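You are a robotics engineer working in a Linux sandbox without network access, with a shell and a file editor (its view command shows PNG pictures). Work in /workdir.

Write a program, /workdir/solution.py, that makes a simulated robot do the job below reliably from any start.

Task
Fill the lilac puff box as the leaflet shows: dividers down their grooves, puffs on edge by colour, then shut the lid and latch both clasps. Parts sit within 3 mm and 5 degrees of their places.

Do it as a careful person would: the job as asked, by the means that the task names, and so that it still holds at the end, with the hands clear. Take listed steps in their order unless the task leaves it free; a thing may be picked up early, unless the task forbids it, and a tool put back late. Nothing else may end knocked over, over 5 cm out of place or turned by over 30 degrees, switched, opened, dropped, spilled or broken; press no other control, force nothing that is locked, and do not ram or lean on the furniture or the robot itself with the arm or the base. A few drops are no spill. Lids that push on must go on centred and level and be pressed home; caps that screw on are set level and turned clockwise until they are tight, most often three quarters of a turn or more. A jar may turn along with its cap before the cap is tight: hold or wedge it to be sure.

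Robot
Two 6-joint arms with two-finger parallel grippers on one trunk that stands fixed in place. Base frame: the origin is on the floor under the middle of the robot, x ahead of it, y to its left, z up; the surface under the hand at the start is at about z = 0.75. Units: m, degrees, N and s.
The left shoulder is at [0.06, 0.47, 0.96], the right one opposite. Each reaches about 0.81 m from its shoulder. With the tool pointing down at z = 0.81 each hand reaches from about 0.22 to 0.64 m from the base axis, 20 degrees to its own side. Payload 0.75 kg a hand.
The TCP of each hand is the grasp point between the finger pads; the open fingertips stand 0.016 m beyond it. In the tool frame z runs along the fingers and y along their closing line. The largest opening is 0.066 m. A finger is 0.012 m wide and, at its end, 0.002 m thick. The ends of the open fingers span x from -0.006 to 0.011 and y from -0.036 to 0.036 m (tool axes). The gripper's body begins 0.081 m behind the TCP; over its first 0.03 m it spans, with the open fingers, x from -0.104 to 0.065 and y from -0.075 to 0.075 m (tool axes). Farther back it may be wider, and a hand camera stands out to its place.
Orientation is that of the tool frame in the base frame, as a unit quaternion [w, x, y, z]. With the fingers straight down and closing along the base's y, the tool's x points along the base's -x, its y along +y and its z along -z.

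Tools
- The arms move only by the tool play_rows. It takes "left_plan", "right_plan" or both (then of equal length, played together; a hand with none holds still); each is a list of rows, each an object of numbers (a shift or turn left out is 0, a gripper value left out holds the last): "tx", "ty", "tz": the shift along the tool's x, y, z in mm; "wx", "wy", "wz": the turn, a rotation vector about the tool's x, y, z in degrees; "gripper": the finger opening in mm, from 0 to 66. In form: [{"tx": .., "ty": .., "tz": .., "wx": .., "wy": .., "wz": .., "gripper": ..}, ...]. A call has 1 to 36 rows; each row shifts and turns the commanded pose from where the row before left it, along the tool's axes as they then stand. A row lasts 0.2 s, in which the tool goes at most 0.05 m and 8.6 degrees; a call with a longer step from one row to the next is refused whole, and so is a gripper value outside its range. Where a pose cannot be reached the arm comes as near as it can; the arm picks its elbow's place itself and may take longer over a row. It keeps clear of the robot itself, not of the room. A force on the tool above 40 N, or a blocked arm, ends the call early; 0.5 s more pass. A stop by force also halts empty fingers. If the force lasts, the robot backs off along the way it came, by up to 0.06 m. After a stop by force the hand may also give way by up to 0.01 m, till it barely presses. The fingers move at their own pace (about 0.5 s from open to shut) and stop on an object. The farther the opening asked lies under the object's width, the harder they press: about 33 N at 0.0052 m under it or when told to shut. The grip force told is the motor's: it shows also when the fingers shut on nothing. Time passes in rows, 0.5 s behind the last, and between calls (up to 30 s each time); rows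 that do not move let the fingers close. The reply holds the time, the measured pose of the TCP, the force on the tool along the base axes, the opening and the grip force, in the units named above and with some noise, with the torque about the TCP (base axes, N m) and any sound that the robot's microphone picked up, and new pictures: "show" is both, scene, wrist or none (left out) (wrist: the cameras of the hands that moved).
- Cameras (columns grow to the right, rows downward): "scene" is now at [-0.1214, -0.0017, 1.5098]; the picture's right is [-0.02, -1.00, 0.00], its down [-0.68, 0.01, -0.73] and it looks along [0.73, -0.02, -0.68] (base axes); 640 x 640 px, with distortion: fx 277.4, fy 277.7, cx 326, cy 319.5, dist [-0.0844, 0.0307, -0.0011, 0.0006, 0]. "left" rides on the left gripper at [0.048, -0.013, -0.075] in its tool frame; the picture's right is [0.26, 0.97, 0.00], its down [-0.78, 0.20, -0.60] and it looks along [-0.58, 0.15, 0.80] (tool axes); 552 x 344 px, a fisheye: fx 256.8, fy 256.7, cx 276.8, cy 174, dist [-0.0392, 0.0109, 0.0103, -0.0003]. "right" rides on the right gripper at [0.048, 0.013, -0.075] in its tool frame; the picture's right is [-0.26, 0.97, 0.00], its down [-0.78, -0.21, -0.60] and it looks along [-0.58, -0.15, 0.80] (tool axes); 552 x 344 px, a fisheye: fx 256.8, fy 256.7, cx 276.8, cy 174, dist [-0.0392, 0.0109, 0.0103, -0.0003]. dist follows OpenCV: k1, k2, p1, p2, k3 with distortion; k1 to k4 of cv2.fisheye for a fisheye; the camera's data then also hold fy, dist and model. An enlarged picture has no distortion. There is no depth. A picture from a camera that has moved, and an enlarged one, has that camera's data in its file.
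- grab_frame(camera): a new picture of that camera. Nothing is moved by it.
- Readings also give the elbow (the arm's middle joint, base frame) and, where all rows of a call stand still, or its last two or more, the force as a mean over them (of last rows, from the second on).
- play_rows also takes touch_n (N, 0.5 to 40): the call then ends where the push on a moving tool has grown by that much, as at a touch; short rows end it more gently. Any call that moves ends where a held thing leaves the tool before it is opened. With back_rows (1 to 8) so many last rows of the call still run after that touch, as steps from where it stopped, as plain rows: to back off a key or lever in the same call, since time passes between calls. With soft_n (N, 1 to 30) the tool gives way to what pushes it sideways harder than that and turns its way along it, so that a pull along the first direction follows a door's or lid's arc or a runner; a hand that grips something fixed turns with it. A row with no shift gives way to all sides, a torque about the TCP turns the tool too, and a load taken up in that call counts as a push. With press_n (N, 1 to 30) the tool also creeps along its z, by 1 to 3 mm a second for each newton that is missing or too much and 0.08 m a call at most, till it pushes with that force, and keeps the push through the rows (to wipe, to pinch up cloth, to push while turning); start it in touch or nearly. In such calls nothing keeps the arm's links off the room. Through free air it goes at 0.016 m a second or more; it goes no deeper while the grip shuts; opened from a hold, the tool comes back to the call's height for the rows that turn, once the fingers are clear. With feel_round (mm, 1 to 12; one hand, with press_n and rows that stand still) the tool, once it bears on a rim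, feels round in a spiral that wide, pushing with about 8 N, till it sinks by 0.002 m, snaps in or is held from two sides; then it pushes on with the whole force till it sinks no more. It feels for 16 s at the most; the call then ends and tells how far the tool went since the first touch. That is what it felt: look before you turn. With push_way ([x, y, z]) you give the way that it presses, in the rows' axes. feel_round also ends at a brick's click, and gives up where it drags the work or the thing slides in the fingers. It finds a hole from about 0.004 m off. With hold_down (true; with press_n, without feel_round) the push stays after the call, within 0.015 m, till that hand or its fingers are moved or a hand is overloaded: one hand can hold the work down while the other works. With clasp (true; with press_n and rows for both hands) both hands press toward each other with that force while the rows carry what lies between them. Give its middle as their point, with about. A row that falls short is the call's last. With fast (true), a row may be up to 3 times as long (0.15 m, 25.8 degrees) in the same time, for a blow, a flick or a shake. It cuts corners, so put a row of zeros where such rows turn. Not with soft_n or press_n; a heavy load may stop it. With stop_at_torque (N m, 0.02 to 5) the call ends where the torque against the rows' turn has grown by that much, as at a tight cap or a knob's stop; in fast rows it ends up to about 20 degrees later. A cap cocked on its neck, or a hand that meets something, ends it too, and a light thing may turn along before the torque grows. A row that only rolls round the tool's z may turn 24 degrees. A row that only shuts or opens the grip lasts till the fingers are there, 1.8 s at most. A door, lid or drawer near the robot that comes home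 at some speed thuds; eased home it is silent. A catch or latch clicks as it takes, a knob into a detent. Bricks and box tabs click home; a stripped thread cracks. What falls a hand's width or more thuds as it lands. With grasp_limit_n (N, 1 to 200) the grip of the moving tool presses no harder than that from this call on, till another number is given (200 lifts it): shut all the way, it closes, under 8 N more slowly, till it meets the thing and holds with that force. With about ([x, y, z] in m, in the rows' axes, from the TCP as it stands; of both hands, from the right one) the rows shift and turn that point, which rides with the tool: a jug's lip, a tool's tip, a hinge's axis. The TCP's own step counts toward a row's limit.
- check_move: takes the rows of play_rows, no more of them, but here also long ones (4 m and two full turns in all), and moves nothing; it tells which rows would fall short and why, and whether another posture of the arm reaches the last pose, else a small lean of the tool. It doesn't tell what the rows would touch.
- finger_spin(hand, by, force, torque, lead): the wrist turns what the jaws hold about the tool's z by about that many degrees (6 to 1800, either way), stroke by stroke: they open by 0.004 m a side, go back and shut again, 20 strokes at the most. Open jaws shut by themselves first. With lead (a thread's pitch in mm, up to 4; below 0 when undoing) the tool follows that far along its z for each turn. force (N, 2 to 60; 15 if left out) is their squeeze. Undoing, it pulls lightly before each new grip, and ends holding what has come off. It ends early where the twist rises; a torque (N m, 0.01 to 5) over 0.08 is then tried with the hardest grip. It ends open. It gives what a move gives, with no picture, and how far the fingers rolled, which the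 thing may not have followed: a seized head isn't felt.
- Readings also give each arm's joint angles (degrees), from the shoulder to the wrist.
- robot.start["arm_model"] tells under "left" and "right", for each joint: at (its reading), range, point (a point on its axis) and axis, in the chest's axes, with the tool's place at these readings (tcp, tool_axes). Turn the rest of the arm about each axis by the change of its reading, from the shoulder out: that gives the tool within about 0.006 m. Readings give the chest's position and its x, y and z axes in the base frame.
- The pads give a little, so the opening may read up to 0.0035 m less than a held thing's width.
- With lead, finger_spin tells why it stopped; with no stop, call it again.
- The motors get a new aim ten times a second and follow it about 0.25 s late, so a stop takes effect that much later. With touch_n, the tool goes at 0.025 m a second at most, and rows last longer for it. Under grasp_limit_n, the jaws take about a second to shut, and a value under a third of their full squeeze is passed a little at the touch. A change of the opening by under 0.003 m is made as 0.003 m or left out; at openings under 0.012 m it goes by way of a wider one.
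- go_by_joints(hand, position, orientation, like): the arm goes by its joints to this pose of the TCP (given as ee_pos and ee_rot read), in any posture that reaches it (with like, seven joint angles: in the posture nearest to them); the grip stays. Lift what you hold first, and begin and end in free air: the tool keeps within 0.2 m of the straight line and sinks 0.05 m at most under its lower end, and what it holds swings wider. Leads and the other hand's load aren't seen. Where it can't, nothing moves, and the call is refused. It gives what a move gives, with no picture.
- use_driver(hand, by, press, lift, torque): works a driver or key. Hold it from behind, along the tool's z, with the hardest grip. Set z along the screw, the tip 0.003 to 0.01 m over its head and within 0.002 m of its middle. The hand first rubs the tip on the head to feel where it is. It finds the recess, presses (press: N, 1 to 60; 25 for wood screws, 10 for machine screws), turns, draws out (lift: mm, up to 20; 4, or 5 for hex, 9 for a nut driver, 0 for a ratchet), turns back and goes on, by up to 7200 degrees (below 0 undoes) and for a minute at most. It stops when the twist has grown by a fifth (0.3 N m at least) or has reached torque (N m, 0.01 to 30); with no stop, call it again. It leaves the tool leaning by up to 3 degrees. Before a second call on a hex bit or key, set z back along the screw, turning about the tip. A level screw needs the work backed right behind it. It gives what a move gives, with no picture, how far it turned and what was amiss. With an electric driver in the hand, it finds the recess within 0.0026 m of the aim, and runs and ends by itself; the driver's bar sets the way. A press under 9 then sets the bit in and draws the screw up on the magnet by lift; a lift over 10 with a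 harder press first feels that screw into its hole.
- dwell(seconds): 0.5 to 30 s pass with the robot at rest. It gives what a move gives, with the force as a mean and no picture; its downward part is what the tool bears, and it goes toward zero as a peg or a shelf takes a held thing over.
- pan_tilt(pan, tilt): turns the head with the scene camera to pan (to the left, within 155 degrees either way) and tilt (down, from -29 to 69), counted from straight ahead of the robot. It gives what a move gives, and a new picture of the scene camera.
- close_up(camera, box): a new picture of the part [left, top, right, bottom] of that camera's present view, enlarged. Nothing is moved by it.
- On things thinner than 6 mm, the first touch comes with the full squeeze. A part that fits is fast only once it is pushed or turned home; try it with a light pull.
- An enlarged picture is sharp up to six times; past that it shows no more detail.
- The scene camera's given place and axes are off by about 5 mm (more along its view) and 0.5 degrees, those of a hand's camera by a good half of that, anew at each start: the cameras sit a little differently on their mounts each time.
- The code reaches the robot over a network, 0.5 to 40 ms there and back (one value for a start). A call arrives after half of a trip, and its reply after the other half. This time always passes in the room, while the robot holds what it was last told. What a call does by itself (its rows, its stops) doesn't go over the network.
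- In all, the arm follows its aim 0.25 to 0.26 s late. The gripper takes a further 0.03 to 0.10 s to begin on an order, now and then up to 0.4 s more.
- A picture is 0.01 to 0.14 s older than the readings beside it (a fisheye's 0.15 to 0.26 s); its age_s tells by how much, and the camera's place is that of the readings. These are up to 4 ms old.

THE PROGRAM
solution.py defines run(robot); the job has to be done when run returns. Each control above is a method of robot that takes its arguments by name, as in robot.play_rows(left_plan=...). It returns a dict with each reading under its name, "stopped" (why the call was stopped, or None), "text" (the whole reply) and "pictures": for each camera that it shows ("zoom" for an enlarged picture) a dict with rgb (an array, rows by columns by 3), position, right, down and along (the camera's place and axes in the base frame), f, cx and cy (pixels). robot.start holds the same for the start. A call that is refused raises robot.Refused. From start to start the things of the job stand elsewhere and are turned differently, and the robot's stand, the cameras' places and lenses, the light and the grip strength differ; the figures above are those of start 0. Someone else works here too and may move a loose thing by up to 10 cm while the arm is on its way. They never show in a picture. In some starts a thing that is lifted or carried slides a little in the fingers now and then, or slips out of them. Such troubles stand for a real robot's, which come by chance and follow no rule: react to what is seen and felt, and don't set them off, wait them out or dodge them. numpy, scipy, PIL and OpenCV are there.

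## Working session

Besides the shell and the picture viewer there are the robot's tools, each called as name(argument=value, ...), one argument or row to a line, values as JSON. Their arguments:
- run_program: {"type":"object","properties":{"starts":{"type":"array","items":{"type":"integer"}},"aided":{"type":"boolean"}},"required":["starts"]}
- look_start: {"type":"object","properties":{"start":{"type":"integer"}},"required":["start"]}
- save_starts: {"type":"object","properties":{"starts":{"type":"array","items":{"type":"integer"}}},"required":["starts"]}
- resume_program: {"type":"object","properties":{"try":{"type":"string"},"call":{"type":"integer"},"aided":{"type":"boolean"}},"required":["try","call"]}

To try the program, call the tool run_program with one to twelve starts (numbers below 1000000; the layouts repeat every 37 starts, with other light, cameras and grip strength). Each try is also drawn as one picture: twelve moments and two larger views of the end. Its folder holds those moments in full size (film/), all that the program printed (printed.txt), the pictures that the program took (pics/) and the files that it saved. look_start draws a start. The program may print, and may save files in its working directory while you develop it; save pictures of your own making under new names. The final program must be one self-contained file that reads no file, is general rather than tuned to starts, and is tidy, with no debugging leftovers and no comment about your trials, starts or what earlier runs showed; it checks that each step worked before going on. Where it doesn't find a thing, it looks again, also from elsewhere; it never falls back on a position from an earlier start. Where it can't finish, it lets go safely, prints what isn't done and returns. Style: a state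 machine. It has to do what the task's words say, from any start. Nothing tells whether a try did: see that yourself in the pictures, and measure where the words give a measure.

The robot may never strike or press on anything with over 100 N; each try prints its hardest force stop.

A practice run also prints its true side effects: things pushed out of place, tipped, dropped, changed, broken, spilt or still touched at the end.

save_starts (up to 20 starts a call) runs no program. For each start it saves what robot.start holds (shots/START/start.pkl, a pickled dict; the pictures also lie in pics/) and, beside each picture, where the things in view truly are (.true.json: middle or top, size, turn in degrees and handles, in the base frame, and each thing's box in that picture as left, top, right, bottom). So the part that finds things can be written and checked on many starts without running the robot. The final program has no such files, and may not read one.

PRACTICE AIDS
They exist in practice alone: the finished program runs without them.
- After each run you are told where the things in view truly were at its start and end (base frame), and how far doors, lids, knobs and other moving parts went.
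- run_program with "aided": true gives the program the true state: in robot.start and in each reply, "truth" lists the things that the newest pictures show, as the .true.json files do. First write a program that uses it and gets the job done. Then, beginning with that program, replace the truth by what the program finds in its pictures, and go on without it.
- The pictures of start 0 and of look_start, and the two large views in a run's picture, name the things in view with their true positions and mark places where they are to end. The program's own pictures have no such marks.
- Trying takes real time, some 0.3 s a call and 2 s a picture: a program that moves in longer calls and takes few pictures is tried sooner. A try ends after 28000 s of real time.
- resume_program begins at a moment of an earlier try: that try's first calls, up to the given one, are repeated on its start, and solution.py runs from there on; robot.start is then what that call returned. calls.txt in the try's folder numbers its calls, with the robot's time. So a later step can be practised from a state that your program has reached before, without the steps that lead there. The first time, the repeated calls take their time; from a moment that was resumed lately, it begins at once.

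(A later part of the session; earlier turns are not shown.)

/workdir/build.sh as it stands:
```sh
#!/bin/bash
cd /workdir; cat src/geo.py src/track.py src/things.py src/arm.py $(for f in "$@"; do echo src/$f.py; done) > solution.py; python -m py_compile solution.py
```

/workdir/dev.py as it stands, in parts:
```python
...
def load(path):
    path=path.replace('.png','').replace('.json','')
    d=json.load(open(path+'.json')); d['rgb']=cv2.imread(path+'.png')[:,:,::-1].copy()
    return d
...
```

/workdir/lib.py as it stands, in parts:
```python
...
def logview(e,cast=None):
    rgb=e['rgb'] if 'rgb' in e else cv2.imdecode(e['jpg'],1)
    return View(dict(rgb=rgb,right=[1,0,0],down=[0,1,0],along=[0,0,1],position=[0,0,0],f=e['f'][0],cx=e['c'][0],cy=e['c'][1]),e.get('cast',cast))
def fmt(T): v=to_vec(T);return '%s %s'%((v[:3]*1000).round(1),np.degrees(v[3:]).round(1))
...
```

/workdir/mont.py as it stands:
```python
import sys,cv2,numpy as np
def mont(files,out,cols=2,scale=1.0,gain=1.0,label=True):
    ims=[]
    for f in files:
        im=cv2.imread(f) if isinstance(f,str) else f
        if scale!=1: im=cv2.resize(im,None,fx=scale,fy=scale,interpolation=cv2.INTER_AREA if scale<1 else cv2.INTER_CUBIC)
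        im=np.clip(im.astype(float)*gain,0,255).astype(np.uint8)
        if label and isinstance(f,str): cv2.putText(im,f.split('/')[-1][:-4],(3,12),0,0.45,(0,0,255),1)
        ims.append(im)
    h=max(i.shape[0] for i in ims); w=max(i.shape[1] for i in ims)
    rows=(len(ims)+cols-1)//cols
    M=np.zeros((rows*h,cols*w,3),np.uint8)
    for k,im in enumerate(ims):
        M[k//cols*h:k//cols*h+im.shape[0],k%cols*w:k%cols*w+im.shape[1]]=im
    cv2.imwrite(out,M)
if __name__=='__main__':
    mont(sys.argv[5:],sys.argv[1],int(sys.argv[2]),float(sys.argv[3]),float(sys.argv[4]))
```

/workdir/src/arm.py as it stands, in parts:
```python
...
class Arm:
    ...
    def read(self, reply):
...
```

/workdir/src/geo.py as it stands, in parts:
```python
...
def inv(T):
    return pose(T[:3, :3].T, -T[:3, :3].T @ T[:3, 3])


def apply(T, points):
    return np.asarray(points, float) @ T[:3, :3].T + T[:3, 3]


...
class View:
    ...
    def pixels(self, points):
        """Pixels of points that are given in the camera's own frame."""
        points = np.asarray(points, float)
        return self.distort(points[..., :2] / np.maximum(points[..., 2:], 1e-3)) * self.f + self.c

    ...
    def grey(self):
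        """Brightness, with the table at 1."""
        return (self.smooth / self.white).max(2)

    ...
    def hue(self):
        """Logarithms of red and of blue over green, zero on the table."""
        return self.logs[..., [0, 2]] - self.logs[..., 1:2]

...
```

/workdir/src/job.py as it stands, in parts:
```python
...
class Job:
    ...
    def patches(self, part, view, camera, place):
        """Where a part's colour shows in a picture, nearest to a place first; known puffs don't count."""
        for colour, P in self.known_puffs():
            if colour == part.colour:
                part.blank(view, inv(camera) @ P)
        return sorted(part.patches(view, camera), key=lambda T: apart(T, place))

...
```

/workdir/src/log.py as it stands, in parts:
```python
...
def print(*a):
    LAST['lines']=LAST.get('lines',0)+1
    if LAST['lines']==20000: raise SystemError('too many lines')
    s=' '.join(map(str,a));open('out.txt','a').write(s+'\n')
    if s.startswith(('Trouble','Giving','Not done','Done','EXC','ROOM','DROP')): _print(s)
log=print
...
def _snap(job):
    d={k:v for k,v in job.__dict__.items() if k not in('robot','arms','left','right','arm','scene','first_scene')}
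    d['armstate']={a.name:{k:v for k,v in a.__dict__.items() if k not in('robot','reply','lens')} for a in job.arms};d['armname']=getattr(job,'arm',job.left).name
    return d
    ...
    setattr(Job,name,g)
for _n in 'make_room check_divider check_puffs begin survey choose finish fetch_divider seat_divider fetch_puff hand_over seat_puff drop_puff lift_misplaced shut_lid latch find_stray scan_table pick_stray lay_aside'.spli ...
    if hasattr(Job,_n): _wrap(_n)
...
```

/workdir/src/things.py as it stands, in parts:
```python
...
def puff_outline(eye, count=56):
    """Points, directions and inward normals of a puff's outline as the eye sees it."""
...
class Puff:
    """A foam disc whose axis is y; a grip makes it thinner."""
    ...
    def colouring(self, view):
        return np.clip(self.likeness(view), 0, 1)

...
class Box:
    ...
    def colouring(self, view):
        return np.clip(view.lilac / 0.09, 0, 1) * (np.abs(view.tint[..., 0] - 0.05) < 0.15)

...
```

View /workdir/v/a.png

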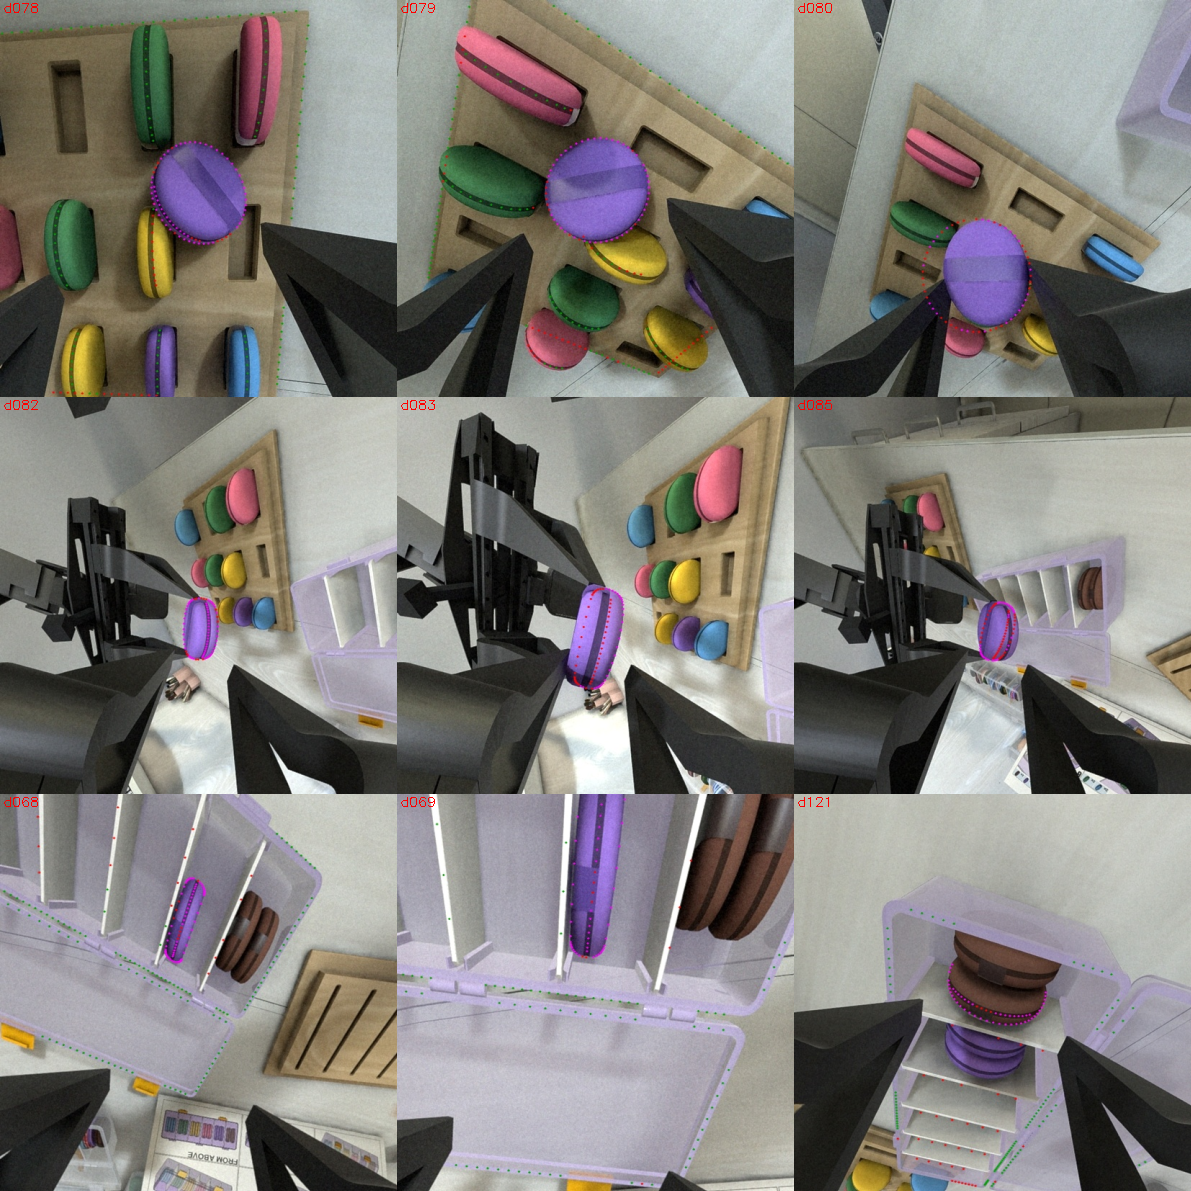

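```bash
cd /workdir/runs/037_start9 && n=$(grep -n "call 579" out.txt | head -1 | cut -d: -f1); sed -n "$((n)),$((n+45))p" out.txt | grep -v "box ok\|held ok\|SEEN\|ribbon" | cut -c1-180; cd ../037_start3;  n=$(grep -n "DROP brown puff in drop_puff" out.txt | head -1 | cut -d: -f1); sed -n "$((n)),$((n+400))p" out.txt | grep -v "held ok\|SEEN\|ribbon\|survey\|  stopped" | cut -c1-150 | head -150 | tail -95; cd /workdir; python -c "
import pickle;L=pickle.load(open('runs/037_start9/log.pkl','rb'));print([round(L[n]['width']*1000,1) for n in (80,81,84,86,88)])"
```

```text
STATE pick_stray call 579 t 904 goal 1
    grip (np.float64(11.736669008879664), 0.06) [-5.4 98.1 34.3] [-18.5 -11.2 -89.6]
  126    spot brown puff s 0.92 n 47 [-2.3 -1.4 -1.9] [ 1.   0.  -0.2]
    reached [ 0.7 -0.4  0.3] [ 0.1 -0.   0. ]
    width 0.0437
  127    spot brown puff s 0.38 n 27 False
    after brown puff [((-3, 113, 123), 1, 78), ((1, 113, 31), -3, 71)]
STATE hand_over call 591 t 924 goal 1
  128    held NO s 0.44 n 32 by [0. 0. 0.] [0. 0. 0.] at [ -0.6 118.5 122.4] [179.5  -1.6  -7.2]
  129    spot brown puff s 0.75 n 58 [  7.3  -1.8 -31.2] [17.5  0.1  3.1]
  130    spot brown puff s 0.43 n 33 False
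  heard thud, thud
  stopped stopped in row 5 (left hand): the held thing left the tool; the commanded pose is now the measured one
Trouble: the right arm was stopped: stopped in row 5 (left hand): the held thing left the tool; the commanded pose is now the measured one
STATE survey call 601 t 944 goal 1
Trouble: the brown puff has left the fingers
STATE check_puffs call 602 t 949 goal 1
  131 l box NO  s 0.00 n 0 moved [0. 0. 0.] tip [277.3 627.4 448.8] [ 49.8 -76.7 -64. ]
  132 l box NO {'wide': True} s 0.00 n 0 moved [0. 0. 0.] tip [276.  629.6 450.7] [ 50.3 -76.8 -63.9]
Trouble: the box does not show from above
STATE survey call 610 t 965 goal 1
  survey tray [ 454.1 -325.7  750. ] [0.  0.  7.2]
  survey box [466.7 -25.1 750. ] [ 0.   0.  20.5]
  survey rack [504.6 309.4 750. ] [  0.    0.  -27.4]
STATE check_puffs call 613 t 968 goal 1
  133 l box NO  s 0.00 n 0 moved [0. 0. 0.] tip [-29.8 192.   56.7] [ 6.  -7.9 -4.4]
  135    spot brown puff s 0.88 n 68 [ 1.1 -2.1 -0.6] [-17.8   0.    3.2]
STATE check_puffs call 621 t 983 goal 1
  136    spot purple puff s 0.87 n 67 [ 1.6  1.5 -0.1] [ 0.2 -0.   0.2]
  136    spot purple puff s 0.96 n 74 [2.4 0.8 0.2] [-0.4  0.  -0.2]
STATE find_stray call 625 t 988 goal 1
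  137 l rack NO  s 0.00 n 0 moved [0. 0. 0.] tip [-330.7  112.3  187.9] [-8.  18.5 45.5]
  137    spot no guess
    stray False False
STATE scan_table call 629 t 996 goal 1
    scan []
STATE find_stray call 631 t 997 goal 1
  138 l rack NO  s 0.00 n 0 moved [0. 0. 0.] tip [-300.5   88.2  189.2] [-8.2 19.1 45.6]
  138    spot no guess
  123 l box ok  s 0.67 n 24 moved [-2.1  0.6  0.1] tip [  9.3 116.6  51.3] [-2.  -9.  -0.7]
  123    held NO s 0.63 n 46 by [0. 0. 0.] [0. 0. 0.] at [  2.5 117.7  62.5] [-0.4  0.4  0.1]
  124 l box ok  s 0.64 n 25 moved [ 1.3 -0.1 -0.3] tip [ 15.5 115.9  47.7] [ -2.4 -11.7  -0.4]
  124    held NO s 0.44 n 32 by [0. 0. 0.] [0. 0. 0.] at [  8.1 117.2  58.7] [-0.8 -2.3  0.5]
  125 l box ok  s 0.71 n 25 moved [-0.5  0.4 -0. ] tip [ 15.6 115.8  47.4] [ -2.2 -11.   -0.9]
  125    held NO s 0.45 n 33 by [0. 0. 0.] [0. 0. 0.] at [  8.4 117.   58.4] [-0.5 -1.6 -0. ]
Trouble: the left arm was stopped: stopped in row 6 (left hand): the force on the tool passed its limit at 44 N (the readings are from after the stop)
STATE seat_puff call 610 t 928 goal 0
  126 l box ok  s 0.71 n 61 moved [ 2.6 -0.4 -0.1] tip [  3.5 115.5  95.2] [-1.6 -9.6 -1.2]
  126    held NO s 0.36 n 27 by [0. 0. 0.] [0. 0. 0.] at [ -3.5 116.6 106.4] [ 0.1 -0.2 -0.2]
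STATE drop_puff call 614 t 937 goal 0
  127 l box ok  s 0.76 n 25 moved [-2.6  0.7 -0.1] tip [  8.7 116.9  51.6] [ -1.6 -12.4  -0.7]
  127    held NO s 0.40 n 29 by [0. 0. 0.] [0. 0. 0.] at [  1.1 118.   62.5] [0.1 0.  0.3]
  128 l box ok  s 0.74 n 25 moved [-1.3  1.1 -0. ] tip [ 14.1 116.9  44.2] [ -1.8 -13.7  -1.3]
  128    held NO s 0.42 n 29 by [0. 0. 0.] [0. 0. 0.] at [  6.4 118.1  54.8] [-0.1 -1.3 -0.4]
  129 l box ok  s 0.78 n 28 moved [ 1.6 -1.3 -0.1] tip [ 16.2 116.2  48.5] [ -2.6 -14.7  -1. ]
  129    held NO s 0.43 n 30 by [0. 0. 0.] [0. 0. 0.] at [  8.3 117.5  59. ] [-1.  -2.3 -0.1]
  130 l box ok  s 0.73 n 27 moved [-0.9 -0.  -0. ] tip [ 16.7 116.3  48.2] [ -2.8 -14.6  -0.9]
  130    held NO s 0.44 n 32 by [0. 0. 0.] [0. 0. 0.] at [  8.8 117.6  58.7] [-1.1 -2.2 -0. ]
Trouble: the left arm was stopped: stopped in row 6 (left hand): the force on the tool passed its limit at 40 N (the readings are from after the stop)
STATE seat_puff call 642 t 976 goal 0
  131 l box ok  s 0.70 n 63 moved [ 3.4 -2.3  0.2] tip [  3.6 113.4  92.8] [ -2.  -12.9  -1.4]
  131    held NO s 0.41 n 30 by [0. 0. 0.] [0. 0. 0.] at [ -4.  114.6 103.5] [-0.2 -0.5 -0.5]
STATE drop_puff call 646 t 985 goal 0
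  132 l box ok  s 0.77 n 24 moved [-0.8  0.3 -0.1] tip [  7.5 118.2  52. ] [ -1.9 -12.2  -0.8]
  132    held NO s 0.44 n 31 by [0. 0. 0.] [0. 0. 0.] at [  0.  119.3  62.8] [-0.2  0.3  0.1]
  133 l box ok  s 0.77 n 24 moved [-1.6  0.6  0.1] tip [ 13.4 116.4  43.3] [ -2.4 -13.6  -0.9]
  133    held NO s 0.50 n 36 by [0. 0. 0.] [0. 0. 0.] at [  5.7 117.6  53.9] [-0.7 -1.2  0. ]
  134 l box ok  s 0.72 n 23 moved [-1.3  0.   0.1] tip [ 12.  115.7  41.9] [ -2.3 -13.   -0.9]
  134    held NO s 0.41 n 28 by [0. 0. 0.] [0. 0. 0.] at [  4.3 117.   52.6] [-0.6 -0.6  0. ]
  135 l box ok  s 0.68 n 25 moved [-0.1  0.2  0.1] tip [  9.8 115.4  41.3] [ -2.2 -13.1  -1. ]
  135    held NO s 0.35 n 25 by [0. 0. 0.] [0. 0. 0.] at [  2.2 116.7  52. ] [-0.5 -0.7 -0.1]
  136 l box ok  s 0.71 n 24 moved [ 0.   0.5 -0.2] tip [  9.4 115.4  40.8] [ -2.  -13.1  -0.9]
  136    held NO s 0.50 n 36 by [0. 0. 0.] [0. 0. 0.] at [  1.7 116.6  51.6] [-0.3 -0.7  0. ]
STATE lay_aside call 672 t 1016 goal 0
STATE check_puffs call 676 t 1025 goal 0
  137 l box ok  s 0.47 n 46 moved [-3.1  3.1  1.3] tip [-1.9 94.5 98.7] [ 0.  -2.8 -2.2]
  137    spot brown puff s 0.26 n 20 False
STATE find_stray call 680 t 1031 goal 0
  138 r tray ok  s 0.82 n 70 moved [ 2.6 -3.5  0.2] tip [157.8  64.1 205.7] [ 2.5 -8.9 34.1]
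  138    spot no guess
    stray False False
STATE scan_table call 685 t 1041 goal 0
    scan ['[ 492.2 -247.5  790. ] [0. 0. 0.]']
STATE find_stray call 689 t 1048 goal 0
  139 l rack ok  s 0.92 n 102 moved [ 1.5  1.  -0.6] tip [ 34.4 -88.9 199.1] [  0.6   4.7 -27.7]
  139    spot brown puff s 0.97 n 73 [ 1.8 -1.3 -4.1] [ 43.4  62.8 157. ]
    stray [ 65.1 195.9  25.9] [ -39.3  -67.  -159.9] [ 0.09 -0.74  0.67]
  140 l rack ok  s 0.81 n 35 moved [ 0.1  0.2 -0.1] tip [  38.9 -114.3  136.6] [  1.4   4.8 -27.5]
  140    spot brown puff s 0.96 n 71 [ 2.4 -1.2 -3.6] [-41.1  -8.8   9.2]
    stray [ 65.1 195.6  26.4] [-40.4 -11.9  17.3] [-0.09  0.74 -0.66]
    before brown puff [((63, 192, 23), 150, 133), ((0, 104, 27), -45, 131)]
STATE pick_stray call 696 t 1059 goal 0
    grip (np.float64(2.0850307510573427), 0.028) [ 62.9 204.5  38.9] [-41.5  -4.4  14.5]
  141 l rack ok  s 0.82 n 31 moved [-0.3  0.5  0. ] tip [ -0.6 -76.5  65.5] [-41.5   1.5  -1.2]
  141    spot brown puff s 0.83 n 64 [-0.4  2.  -2.2] [-0.9  0.   0.9]
    reached [-0.6  0.3  0. ] [ 0.1 -0.3  0.1]
    width 0.0097
    after brown puff [((54, 230, 68), 150, 132), ((0, 104, 27), -45, 131)]
STATE lay_aside call 705 t 1075 goal 1
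STATE find_stray call 709 t 1083 goal 1
  142 l box ok  s 0.87 n 131 moved [-2.9 -3.1  0.4] tip [ 38.3  91.9 191.7] [  1.5   5.  -32. ]
  142    spot brown puff s 1.00 n 73 [ 1.2 -1.  -8.1] [ 69.7  46.3 130.2]
    stray [  6.5 110.   21.9] [ 68.4  52.7 136.6] [-0.1  -0.73  0.67]
  143 l box ok  s 0.82 n 61 moved [ 1.2 -2.2 -0. ] tip [ 43.   98.5 134.9] [  1.1   4.8 -32.1]
  143    spot brown puff s 0.97 n 72 [ 1.8 -1.7 -5.3] [ 35.   54.5 151.2]
    stray [  6.8 109.9  24.7] [ 32.3  59.  158.2] [-0.11 -0.75  0.65]
    before brown puff [((62, 228, 51), -164, 90), ((2, 109, 27), -45, 131)]
STATE pick_stray call 717 t 1094 goal 1
    grip (np.float64(13.41210012463278), 0.022) [  6.7 117.8  34.8] [-40.9  -0.4   0. ]
  144 l box ok  s 0.54 n 68 moved [-2.2  1.4  0.7] tip [  6.3 134.6  62.2] [-41.5   1.2  -0.3]
  144    spot brown puff s 0.96 n 24 [5.8 0.3 1.5] [1.4 0.  0.3]
    reached [-3.   1.5 -3.5] [ 0.3 -0.4 -0.4]
    width 0.0173
    after brown puff [((67, 226, 51), -165, 90), ((3, 136, 67), -57, 160)]
STATE seat_puff call 728 t 1113 goal 1
Trouble: the brown puff has left the fingers
STATE find_stray call 729 t 1115 goal 1
  145 r tray ok  s 0.80 n 107 moved [ 5.4  0.7 -0.2] tip [126.   51.2 197.6] [-1.9  3.8 34.7]
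  145    spot no guess
    stray False False
STATE scan_table call 734 t 1124 goal 1
    scan ['[ 492.8 -247.3  790. ] [0. 0. 0.]']
STATE find_stray call 738 t 1132 goal 1
  heard thud, thud
  146 l rack ok  s 1.00 n 113 moved [-0.3 -0.3  0. ] tip [ 38.  -85.6 207.9] [  1.6   3.9 -28.3]
  146    spot brown puff s 0.95 n 75 [ 2.5  0.5 19.9] [   0.6   -0.3 -170.9]
    stray [ 68.9 229.   49.9] [   0.6   -0.2 -163.5] [ 0.16 -0.99  0.  ]
  147 l rack ok  s 1.00 n 53 moved [-0.1  1.1  0. ] tip [ 42.4 -84.7 139.8] [  1.6   4.4 -27.9]
  147    spot brown puff s 0.85 n 66 [ 4.5  1.  24.3] [ -25.6   -1.6 -169.2]
    stray [ 68.5 229.8  54.3] [ -24.6   -3.1 -161.9] [ 0.16 -0.99 -0.  ]
    before brown puff [((67, 226, 51), -165, 90), ((-252, 444, 31), 8, 90)]
STATE pick_stray call 745 t 1141 goal 1
    grip (np.float64(0.14167278274200482), 0.028) [ 68.6 230.2  69.8] [ 0.2  0.5 16.4]
  148 l rack ok  s 0.92 n 57 moved [-0.5 -0.6  0. ] tip [  4.4 -75.1 106.2] [-0.1  0.7  1.2]
[40.7, 40.7, 40.5, 40.5, 40.5]
```

```bash
cd /workdir; python - <<'EOF'
import pickle,numpy as np
np.set_printoptions(precision=0,suppress=True)
L=pickle.load(open('runs/037_start9/log.pkl','rb'))
for n in list(range(81,90))+list(range(126,136)): print(n,L[n]['arm'],L[n]['state'],np.degrees(L[n]['q']),L[n]['tool'][:3,3]*1000)
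exec(open('src/geo.py').read())
def un(o):
    return np.array(o[1])
for l in open('runs/037_start9/states.txt'):
    n,name,s=eval(l.replace('np.float64','float').replace('np.int64','int'))
    if 590<n<615: print(n,name,*[(a,np.degrees(un(s['armstate'][a]['q'])),np.degrees(un(s['armstate'][a]['command']))) for a in('left','right')])
EOF
sed -n 592,612p runs/037_start9/calls.txt | tr '\n' ';'
```

```text
81 right hand_over [29. 19. 97. -0. 67. 67.] [ 425. -267.  892.]
82 left hand_over [-48.  21.  84. -53.  35.  10.] [ 388.  -31. 1030.]
83 left hand_over [-46.  37.  73. -84.  40.  33.] [418. -85. 993.]
84 right hand_over [-23. -32. 127.  -3.  84. -25.] [ 247. -550. 1019.]
85 left hand_over [-47. -13. 119. -22.  32. -23.] [ 312.  141. 1046.]
86 right hand_over [-23. -30. 126.  -3.  83. -25.] [ 253. -551. 1018.]
87 left hand_over [-38.  24.  70. -40.  68.  -9.] [ 411.   41. 1048.]
88 right hand_over [-22. -31. 127.  -3.  84. -24.] [ 250. -550. 1019.]
89 right find_stray [34. 25. 77. -5. 97. -7.] [ 411. -251.  953.]
126 left pick_stray [-43.  34.  87. -17.  47.  33.] [411.  84. 835.]
127 left pick_stray [-42.  27.  86. -16.  54.  32.] [410.  95. 892.]
128 left hand_over [-42.  27.  86. -16.  54.  32.] [410.  95. 892.]
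129 right hand_over [ 40.  36.  79.  86.  64. -19.] [ 392.   33. 1006.]
130 right hand_over [ 46.  51.  69. 110.  68. -35.] [389.  95. 984.]
131 left check_puffs [  33.  -19.  117. -102.   21.  174.] [ 464.  662. 1201.]
132 left check_puffs [  33.  -19.  117. -102.   21.  174.] [ 462.  664. 1203.]
133 left check_puffs [-51.  30.  94.  11.  62. -78.] [357. 151. 823.]
134 left check_puffs [-54.  42.  41.  10.  97. -78.] [405.  48. 987.]
135 left check_puffs [-48.  37.  72.   3.  71. -74.] [411.  97. 867.]
591 choose ('left', array([-42.,  27.,  86., -16.,  54.,  32.]), array([-42.,  25.,  85., -16.,  54.,  32.])) ('right', array([ 19., -21., 122.,  -4.,  78.,  17.]), array([ 18., -21., 122.,  -4.,  78.,  17.]))
591 hand_over ('left', array([-42.,  27.,  86., -16.,  54.,  32.]), array([-42.,  25.,  85., -16.,  54.,  32.])) ('right', array([ 19., -21., 122.,  -4.,  78.,  17.]), array([ 18., -21., 122.,  -4.,  78.,  17.]))
601 survey ('left', array([ -26.,   12.,  124., -107.,   65.,  -47.]), array([ -26.,   11.,  124., -108.,   65.,  -48.])) ('right', array([ 38.,  46.,  83., 107.,  77., -40.]), array([ 38.,  45.,  82., 107.,  77., -40.]))
602 choose ('left', array([ 22., -28., 124.,  -0.,  86.,  18.]), array([ -26.,   11.,  124., -108.,   65.,  -48.])) ('right', array([ 38.,  46.,  83., 107.,  77., -40.]), array([ 38.,  45.,  82., 107.,  77., -40.]))
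602 check_puffs ('left', array([ 22., -28., 124.,  -0.,  86.,  18.]), array([ -26.,   11.,  124., -108.,   65.,  -48.])) ('right', array([ 38.,  46.,  83., 107.,  77., -40.]), array([ 38.,  45.,  82., 107.,  77., -40.]))
610 survey ('left', array([  33.,  -19.,  117., -102.,   21.,  174.]), array([-15.,  14.,  56., -40.,  63.,  34.])) ('right', array([ 18., -21., 123.,  -4.,  78.,  17.]), array([ 18., -21., 123.,  -4.,  78.,  17.]))
613 choose ('left', array([  33.,  -19.,  117., -102.,   21.,  174.]), array([-15.,  14.,  56., -40.,  63.,  34.])) ('right', array([-22., -31., 127.,  -4.,  84., -23.]), array([-22., -31., 127.,  -4.,  84., -23.]))
613 check_puffs ('left', array([  33.,  -19.,  117., -102.,   21.,  174.]), array([-15.,  14.,  56., -40.,  63.,  34.])) ('right', array([-22., -31., 127.,  -4.,  84., -23.]), array([-22., -31., 127.,  -4.,  84., -23.]))
592 923.9 s close_up;593 926.1 s play_rows;594 928.2 s play_rows;595 933.8 s play_rows;596 937.9 s play_rows;597 937.9 s close_up;598 940.8 s play_rows;599 940.8 s close_up;600 942.9 s play_rows;601 943.9 s dwell;602 948.9 s play_rows;603 953.2 s play_rows;604 958.0 s play_rows;605 959.9 s play_rows;606 963.2 s play_rows;607 963.3 s close_up;608 964.1 s play_rows;609 964.8 s play_rows;610 964.9 s close_up;611 967.1 s play_rows;612 968.1 s pan_tilt;
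```

```bash
cd /workdir/runs/037_start3;  n=$(grep -n "STATE find_stray call 443" out.txt | head -1 | cut -d: -f1); sed -n "$((n)),$((n+400))p" out.txt | grep -v "SEEN\|ribbon\|survey\|  stopped" | cut -c1-150 | head -75
```

```text
STATE find_stray call 443 t 661 goal 1
  99 l box ok  s 0.87 n 123 moved [ 3.   0.4 -0.2] tip [ 69.5  88.5 208. ] [ -2.6  -9.8 -30. ]
  99    spot brown puff s 0.95 n 52 [43.3 82.2 -7.4] [51.9 54.4 64.8]
    stray [ 42.5 187.2  22.6] [47.6 60.  73.6] [-0.31  0.19  0.93]
  100 l rack ok  s 0.80 n 41 moved [-0.7 -1.4  0.1] tip [  27.2 -114.   139.1] [  1.    4.8 -28.3]
  100    spot brown puff s 0.90 n 65 [ 2.3 -1.  -6. ] [ 45.2  69.  151. ]
    stray [ 45.4 187.7  24. ] [ -40.2  -75.5 -157.1] [ 0.09 -0.67  0.74]
    before brown puff [((14, 96, 30), 2, 90), ((41, 184, 22), 9, 139)]
STATE pick_stray call 450 t 672 goal 1
    grip (np.float64(2.7252187623395154), 0.028) [ 43.  197.9  35.7] [-47.5  -4.5  15.6]
  101 l rack ok  s 0.88 n 30 moved [-1.2  0.7 -0.2] tip [ -4.7 -76.   62.3] [-47.8   3.   -2.2]
  101    spot brown puff s 0.86 n 66 [ 0.5 -1.4 -1.4] [1.1 0.  0.4]
    reached [-1.7 -1.2 -1.1] [ 0.1 -0.3 -0.1]
    width 0.0097
    after brown puff [((14, 96, 30), 2, 90), ((30, 225, 62), 10, 137)]
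STATE seat_puff call 461 t 691 goal 1
  102 l box ok  s 0.73 n 81 moved [-4.   1.   0.1] tip [  0.6  97.1 124.4] [-0.6 -2.9  0.2]
  102    held ok s 0.68 n 51 by [ 0.1  0.2 -3.2] [-0.2 -0.   0.6] at [  0.1  97.1 105. ] [-0.8  0.9  0.8]
STATE drop_puff call 466 t 700 goal 1
  103 l box ok  s 0.71 n 49 moved [ 0.3 -3.4  0.1] tip [ 3.8 97.9 88.8] [-1.3  1.2 -0.8]
  103    held ok s 0.80 n 61 by [-2.5  0.8  1.5] [ 2.2  0.  -0.5] at [-0.6 98.5 70.9] [ 0.8 -0.9 -0.6]
DROP brown puff in drop_puff left at [ -1.2 102.4  44. ] [ 0.4 -0.3 -0.3]
    lies brown puff [((19, 99, 30), 1, 90), ((-22, 103, 65), 1, 91)]
  104 l box ok  s 0.80 n 32 moved [ 0.8  0.2 -0. ] tip [ 4.1 99.9 56.2] [-2.2  1.7  0.2]
  104    held NO s 0.53 n 40 by [0. 0. 0.] [0. 0. 0.] at [ -0.5 100.2  38.3] [-0.1 -0.4  0.4]
AT left 1 [ 0.5 -0.3  7.3] [-0.1 -0.4  0.4]
  105 l box ok  s 0.83 n 57 moved [-0.5 -1.6  0. ] tip [  2.1 101.5  86.4] [-2.2  2.1  0. ]
  105    spot brown puff s 0.61 n 46 [-6.3  2.2  0.1] [-3.5  0.  -1.8]
STATE find_stray call 481 t 715 goal 1
  106 l rack ok  s 1.00 n 113 moved [-1.9 -1.9  0.1] tip [ 40.7 -77.2 196.7] [  2.5   5.3 -28.3]
  106    spot brown puff s 0.89 n 50 [ -6.6  -1.8 -10.1] [ -1.  -12.8  -8.3]
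    stray [23.5 96.3 19.9] [  0.1 -12.8   1.8] [ 0.15  0.99 -0.  ]
  107 l box ok  s 0.93 n 66 moved [-0.   4.2 -0.2] tip [ 75.6  73.1 147.2] [ -2.3  -9.6 -30.2]
  107    spot brown puff s 0.86 n 50 [ -6.8   1.1 -13. ] [ 24.2  -1.4 168.9]
    stray [22.  99.9 17. ] [ -25.3   -0.9 -177.3] [-0.16 -0.99  0.01]
    before brown puff [((19, 97, 30), -1, 90), ((-23, 99, 65), -1, 90)]
STATE pick_stray call 489 t 727 goal 1
    grip (np.float64(14.36354652008031), 0.022) [ 22.3 101.1  43.2] [-0.4  1.5  0.9]
  108 l box ok  s 0.84 n 51 moved [0.  0.3 0. ] tip [ 24.1 101.1  78.7] [-0.6  1.4  1.2]
  108    spot brown puff s 0.78 n 39 [-2.6 -1.4 -4.3] [-1.7 -0.   0. ]
    reached [-1.3  1.8 -3.1] [-0.3 -0.1 -0.1]
    width 0.0097
    after brown puff [((19, 99, 88), -3, 88), ((-33, 110, 81), 88, 100)]
STATE seat_puff call 500 t 746 goal 0
  109 l box ok  s 0.81 n 79 moved [-0.  -1.1  0. ] tip [ -3.4 114.7 125.6] [-0.  -3.5 -0. ]
  109    held ok s 0.79 n 59 by [-1.9 -0.1  2.7] [-0.7  0.   0.3] at [ -5.  114.6 108.4] [-0.8  0.4  0.2]
STATE drop_puff call 505 t 753 goal 0
  110 l box ok  s 0.73 n 61 moved [ 0.6  1.9 -0.2] tip [  4.9 115.7  88.1] [ 0.7 -5.2 -0.4]
  110    held ok s 0.79 n 59 by [-4.1  0.5  3. ] [2.2 0.  0.3] at [ -0.4 116.3  73.8] [ 2.2 -1.2  0.2]
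  111 l box ok  s 0.79 n 62 moved [-1.3  0.7 -0.1] tip [ 17.8 116.4  76.1] [-2.3 -6.6 -0.2]
  111    held ok s 0.72 n 54 by [-0.9 -0.2  5.2] [-1.7  0.  -0.3] at [ 11.7 116.1  66.8] [-2.6 -2.7 -0.1]
Trouble: the left arm was stopped: stopped in row 1 (left hand): the force on the tool passed its limit at 52 N (the readings are from after the stop)
STATE seat_puff call 521 t 778 goal 0
  112 l box ok  s 0.83 n 77 moved [-0.6 -2.7  0.7] tip [  9.2 116.9 114.6] [-0.4 -4.3 -1.3]
  112    held ok s 0.80 n 60 by [-1.2  0.3  5.7] [0.2 0.  0.9] at [  1.5 117.4 111.1] [-0.4 -0.3 -0.3]
STATE drop_puff call 525 t 787 goal 0
  113 l box ok  s 0.77 n 48 moved [0.9 0.1 0.1] tip [ 14.3 122.4  73.6] [-0.3 -5.4 -0.6]
  113    held ok s 0.80 n 60 by [0.3 0.2 0.2] [ 1.6 -0.  -1. ] at [  6.8 123.1  70.2] [ 1.3 -1.4 -0.5]
  114 l box ok  s 0.76 n 34 moved [-3.5 -0.6  0.2] tip [ 20.4 125.6  57.8] [-1.6 -5.5  0.6]
  114    held ok s 0.62 n 46 by [0.6 0.5 8. ] [-0.1  0.   0. ] at [ 13.3 126.6  62.4] [-0.2 -1.5  0.7]
Trouble: the left arm was stopped: stopped in row 7 (left hand): the force on the tool passed its limit at 43 N (the readings are from after the stop)
STATE seat_puff call 540 t 810 goal 0
  115 l box ok  s 0.78 n 60 moved [ 2.4 -2.1  0.1] tip [  5.1 118.7  99.8] [-1.6 -4.4 -0.3]
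  115    held ok s 0.68 n 50 by [-0.2 -0.1  4.2] [0.2 0.  0.3] at [ -2.1 119.6 108.7] [ 0.1 -0.4  0. ]
STATE drop_puff call 544 t 819 goal 0
  116 l box ok  s 0.85 n 39 moved [-0.4  1.1  0.1] tip [ 12.4 121.9  60.6] [-2.  -4.7  0.1]
  116    held ok s 0.67 n 50 by [0.2 0.  0.4] [ 0.3  0.  -0.1] at [  5.4 122.9  69.9] [ 0.  -0.7  0.3]
Trouble: the left arm was stopped: stopped in row 8 (left hand): the force on the tool passed its limit at 40 N (the readings are from after the stop)
STATE seat_puff call 552 t 832 goal 0
  117 l box ok  s 0.70 n 51 moved [ 1.6 -2.  -0.1] tip [  2.  115.8  95. ] [-1.9 -3.9 -0.4]
  117    held ok s 0.61 n 45 by [ 0.3 -0.   1.5] [-0.2  0.   0.1] at [ -4.5 116.8 105.9] [-0.   0.  -0.1]
STATE drop_puff call 556 t 840 goal 0
  118 l box ok  s 0.82 n 36 moved [-1.   1.1  0. ] tip [ 12.9 123.   58.6] [-1.7 -4.8 -0.1]
  118    held ok s 0.70 n 52 by [ 0.4  0.1 -0.1] [ 0.2  0.  -0. ] at [  6.6 124.   69.4] [ 0.3 -0.9  0.2]
Trouble: the left arm was stopped: stopped in row 8 (left hand): the force on the tool passed its limit at 40 N (the readings are from after the stop)
```

```bash
cd /workdir/runs/037_start3 && python ../../mont.py ../../v/a.png 3 0.72 1 d098.jpg d099.jpg d106.jpg d107.jpg d143.jpg d144.jpg; cd /workdir; grep -h "drawn" runs/035_*/out.txt | awk '{gsub(/[\[\]]/," ");print $2,$4}' | python -c "
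import sys,numpy as np
d=np.loadtxt(sys.stdin);print(len(d),np.percentile(d,[0,10,50,90,100],axis=0).T)"; grep -h "ends" runs/035_*/out.txt | awk '{gsub(/[\[\]]/," ");print $2,$3,$4,$5,$6,$7}' | python -c "
import sys,numpy as np
np.set_printoptions(precision=1,suppress=True)
d=np.loadtxt(sys.stdin);print(len(d));print(np.percentile(d,[0,2,10,50,90,98,100],axis=0).T)"; grep -h -B1 "ends" runs/03[056]_*/out.txt | grep -c "held NO"; grep -h "ends" runs/03[056]_*/out.txt | wc -l
```

```text
67 [[ 0.    0.8   1.4   2.04  3.9 ]
 [-1.2  -0.74  0.1   1.58  5.4 ]]
67
[[-51.5 -45.6 -45.2 -44.9 -44.3 -43.1 -43. ]
 [ -1.4  -1.2  -1.   -0.2   0.4   0.7   0.9]
 [ 10.   10.9  12.8  14.3  15.8  17.2  17.5]
 [ 38.3  44.3  44.7  45.   45.6  46.8  46.9]
 [ -1.9  -1.6  -0.9   0.1   0.7   1.    1.1]
 [ 13.8  15.6  17.2  18.3  20.3  21.5  22.2]]
56
244
```

View /workdir/v/a.png

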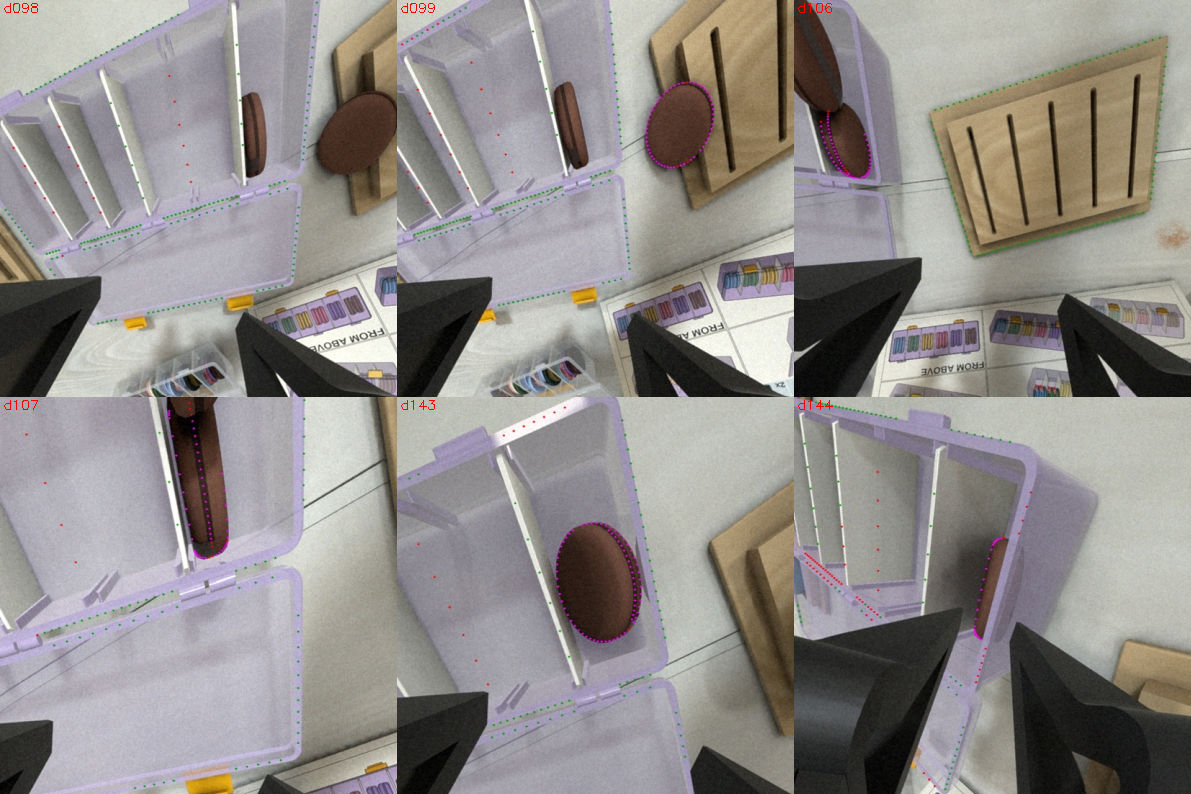

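```bash
cd /workdir && cat > t46.py <<'EOF'
from lib import *
L=log('037_start3/');ims=[]
for n in (98,99):
    e=L[n];v=logview(e);p=Puff('brown');c=p.colouring(v)
    ims.append(np.hstack([np.clip(c*255,0,255),np.clip(v.grey*255,0,255)]).astype(np.uint8))
    print([fmt(T) for T in p.patches(v,e['tool']@e['mount'])], np.linalg.norm(v.f))
    for u in ((350,190),(490,185),(530,100),(500,100),(300,150)): print(u,v.hue[u[1],u[0]],v.grey[u[1],u[0]])
cv2.imwrite('v/a.png',np.vstack(ims))
# lightness of each colour in tray pictures
import collections
G=collections.defaultdict(list)
for r in sorted(glob.glob('runs/035_*'))+sorted(glob.glob('runs/036_*')):
    L=pickle.load(open(r+'/log.pkl','rb'))
    for e in L:
        if e['state'] in('fetch_puff','drop_puff') and e.get('spots') and len(G[r+e['spots'][0][0]])<2:
            name,g,T=e['spots'][0]
            if T is None: continue
            v=logview(e);C=inv(e.get('tool1',e['tool'])@e['mount'])@T;o=v.pixels(apply(C,0.9*puff_outline(inv(C)[:3,3])[:,:3]))
            m=np.zeros(v.grey.shape,np.uint8);cv2.fillConvexPoly(m,np.rint(o).astype(np.int32),1);m=(m>0)&(Puff(name.split()[0]).colouring(v)>0.62)
            if m.sum()>50: G[r+name].append(1);G[name].append(np.percentile(v.grey[m],[10,50,90]))
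        if e['state']=='fetch_divider' and e.get('thing')=='rack' and len(G[r])<2:
            v=logview(e);m=(Puff('brown').colouring(v)>0.62)&(v.grey>0.25);G[r].append(1)
            if m.sum()>50: G['wood puff'].append(np.percentile(v.grey[m],[10,50,90]))
for k in G:
    if k.endswith('puff') and not k.startswith('runs'): print(k,np.min(G[k],0),np.median(G[k],0),np.max(G[k],0))
EOF
python t46.py
```

```text
['[484.3 220.  790. ] [0. 0. 0.]', '[447.9 145.7 790. ] [0. 0. 0.]'] 426.66823176796277
(350, 190) [ 0.37 -0.11] 0.54599
(490, 185) [ 0.4  -0.21] 0.36088297
(530, 100) [ 0.16 -0.25] 0.84609896
(500, 100) [ 0.16 -0.34] 0.30591542
(300, 150) [0.06 0.11] 0.81265754
['[485.4 222.  790. ] [0. 0. 0.]', '[446.4 143.4 790. ] [0. 0. 0.]'] 427.3753385491493
(350, 190) [ 0.39 -0.19] 0.41170517
(490, 185) [ 0.14 -0.23] 0.85794896
(530, 100) [ 0.55 -0.37] 0.1538751
(500, 100) [ 0.14 -0.25] 0.82480496
(300, 150) [0.05 0.15] 1.0214622
wood puff [0.27 0.44 0.65] [0.38 0.51 0.68] [0.41 0.58 0.74]
brown puff [0.2  0.38 0.49] [0.29 0.46 0.57] [0.39 0.61 0.77]
purple puff [0.36 0.69 0.83] [0.46 0.81 1.05] [0.74 1.31 1.65]
pink puff [0.38 0.82 0.98] [0.52 0.93 1.14] [0.68 1.24 1.53]
yellow puff [0.26 0.69 1.01] [0.51 0.92 1.16] [0.68 1.22 1.47]
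green puff [0.22 0.43 0.59] [0.31 0.54 0.7 ] [0.51 0.93 1.13]
blue puff [0.37 0.85 1.02] [0.5  0.93 1.15] [0.77 1.38 1.64]
```

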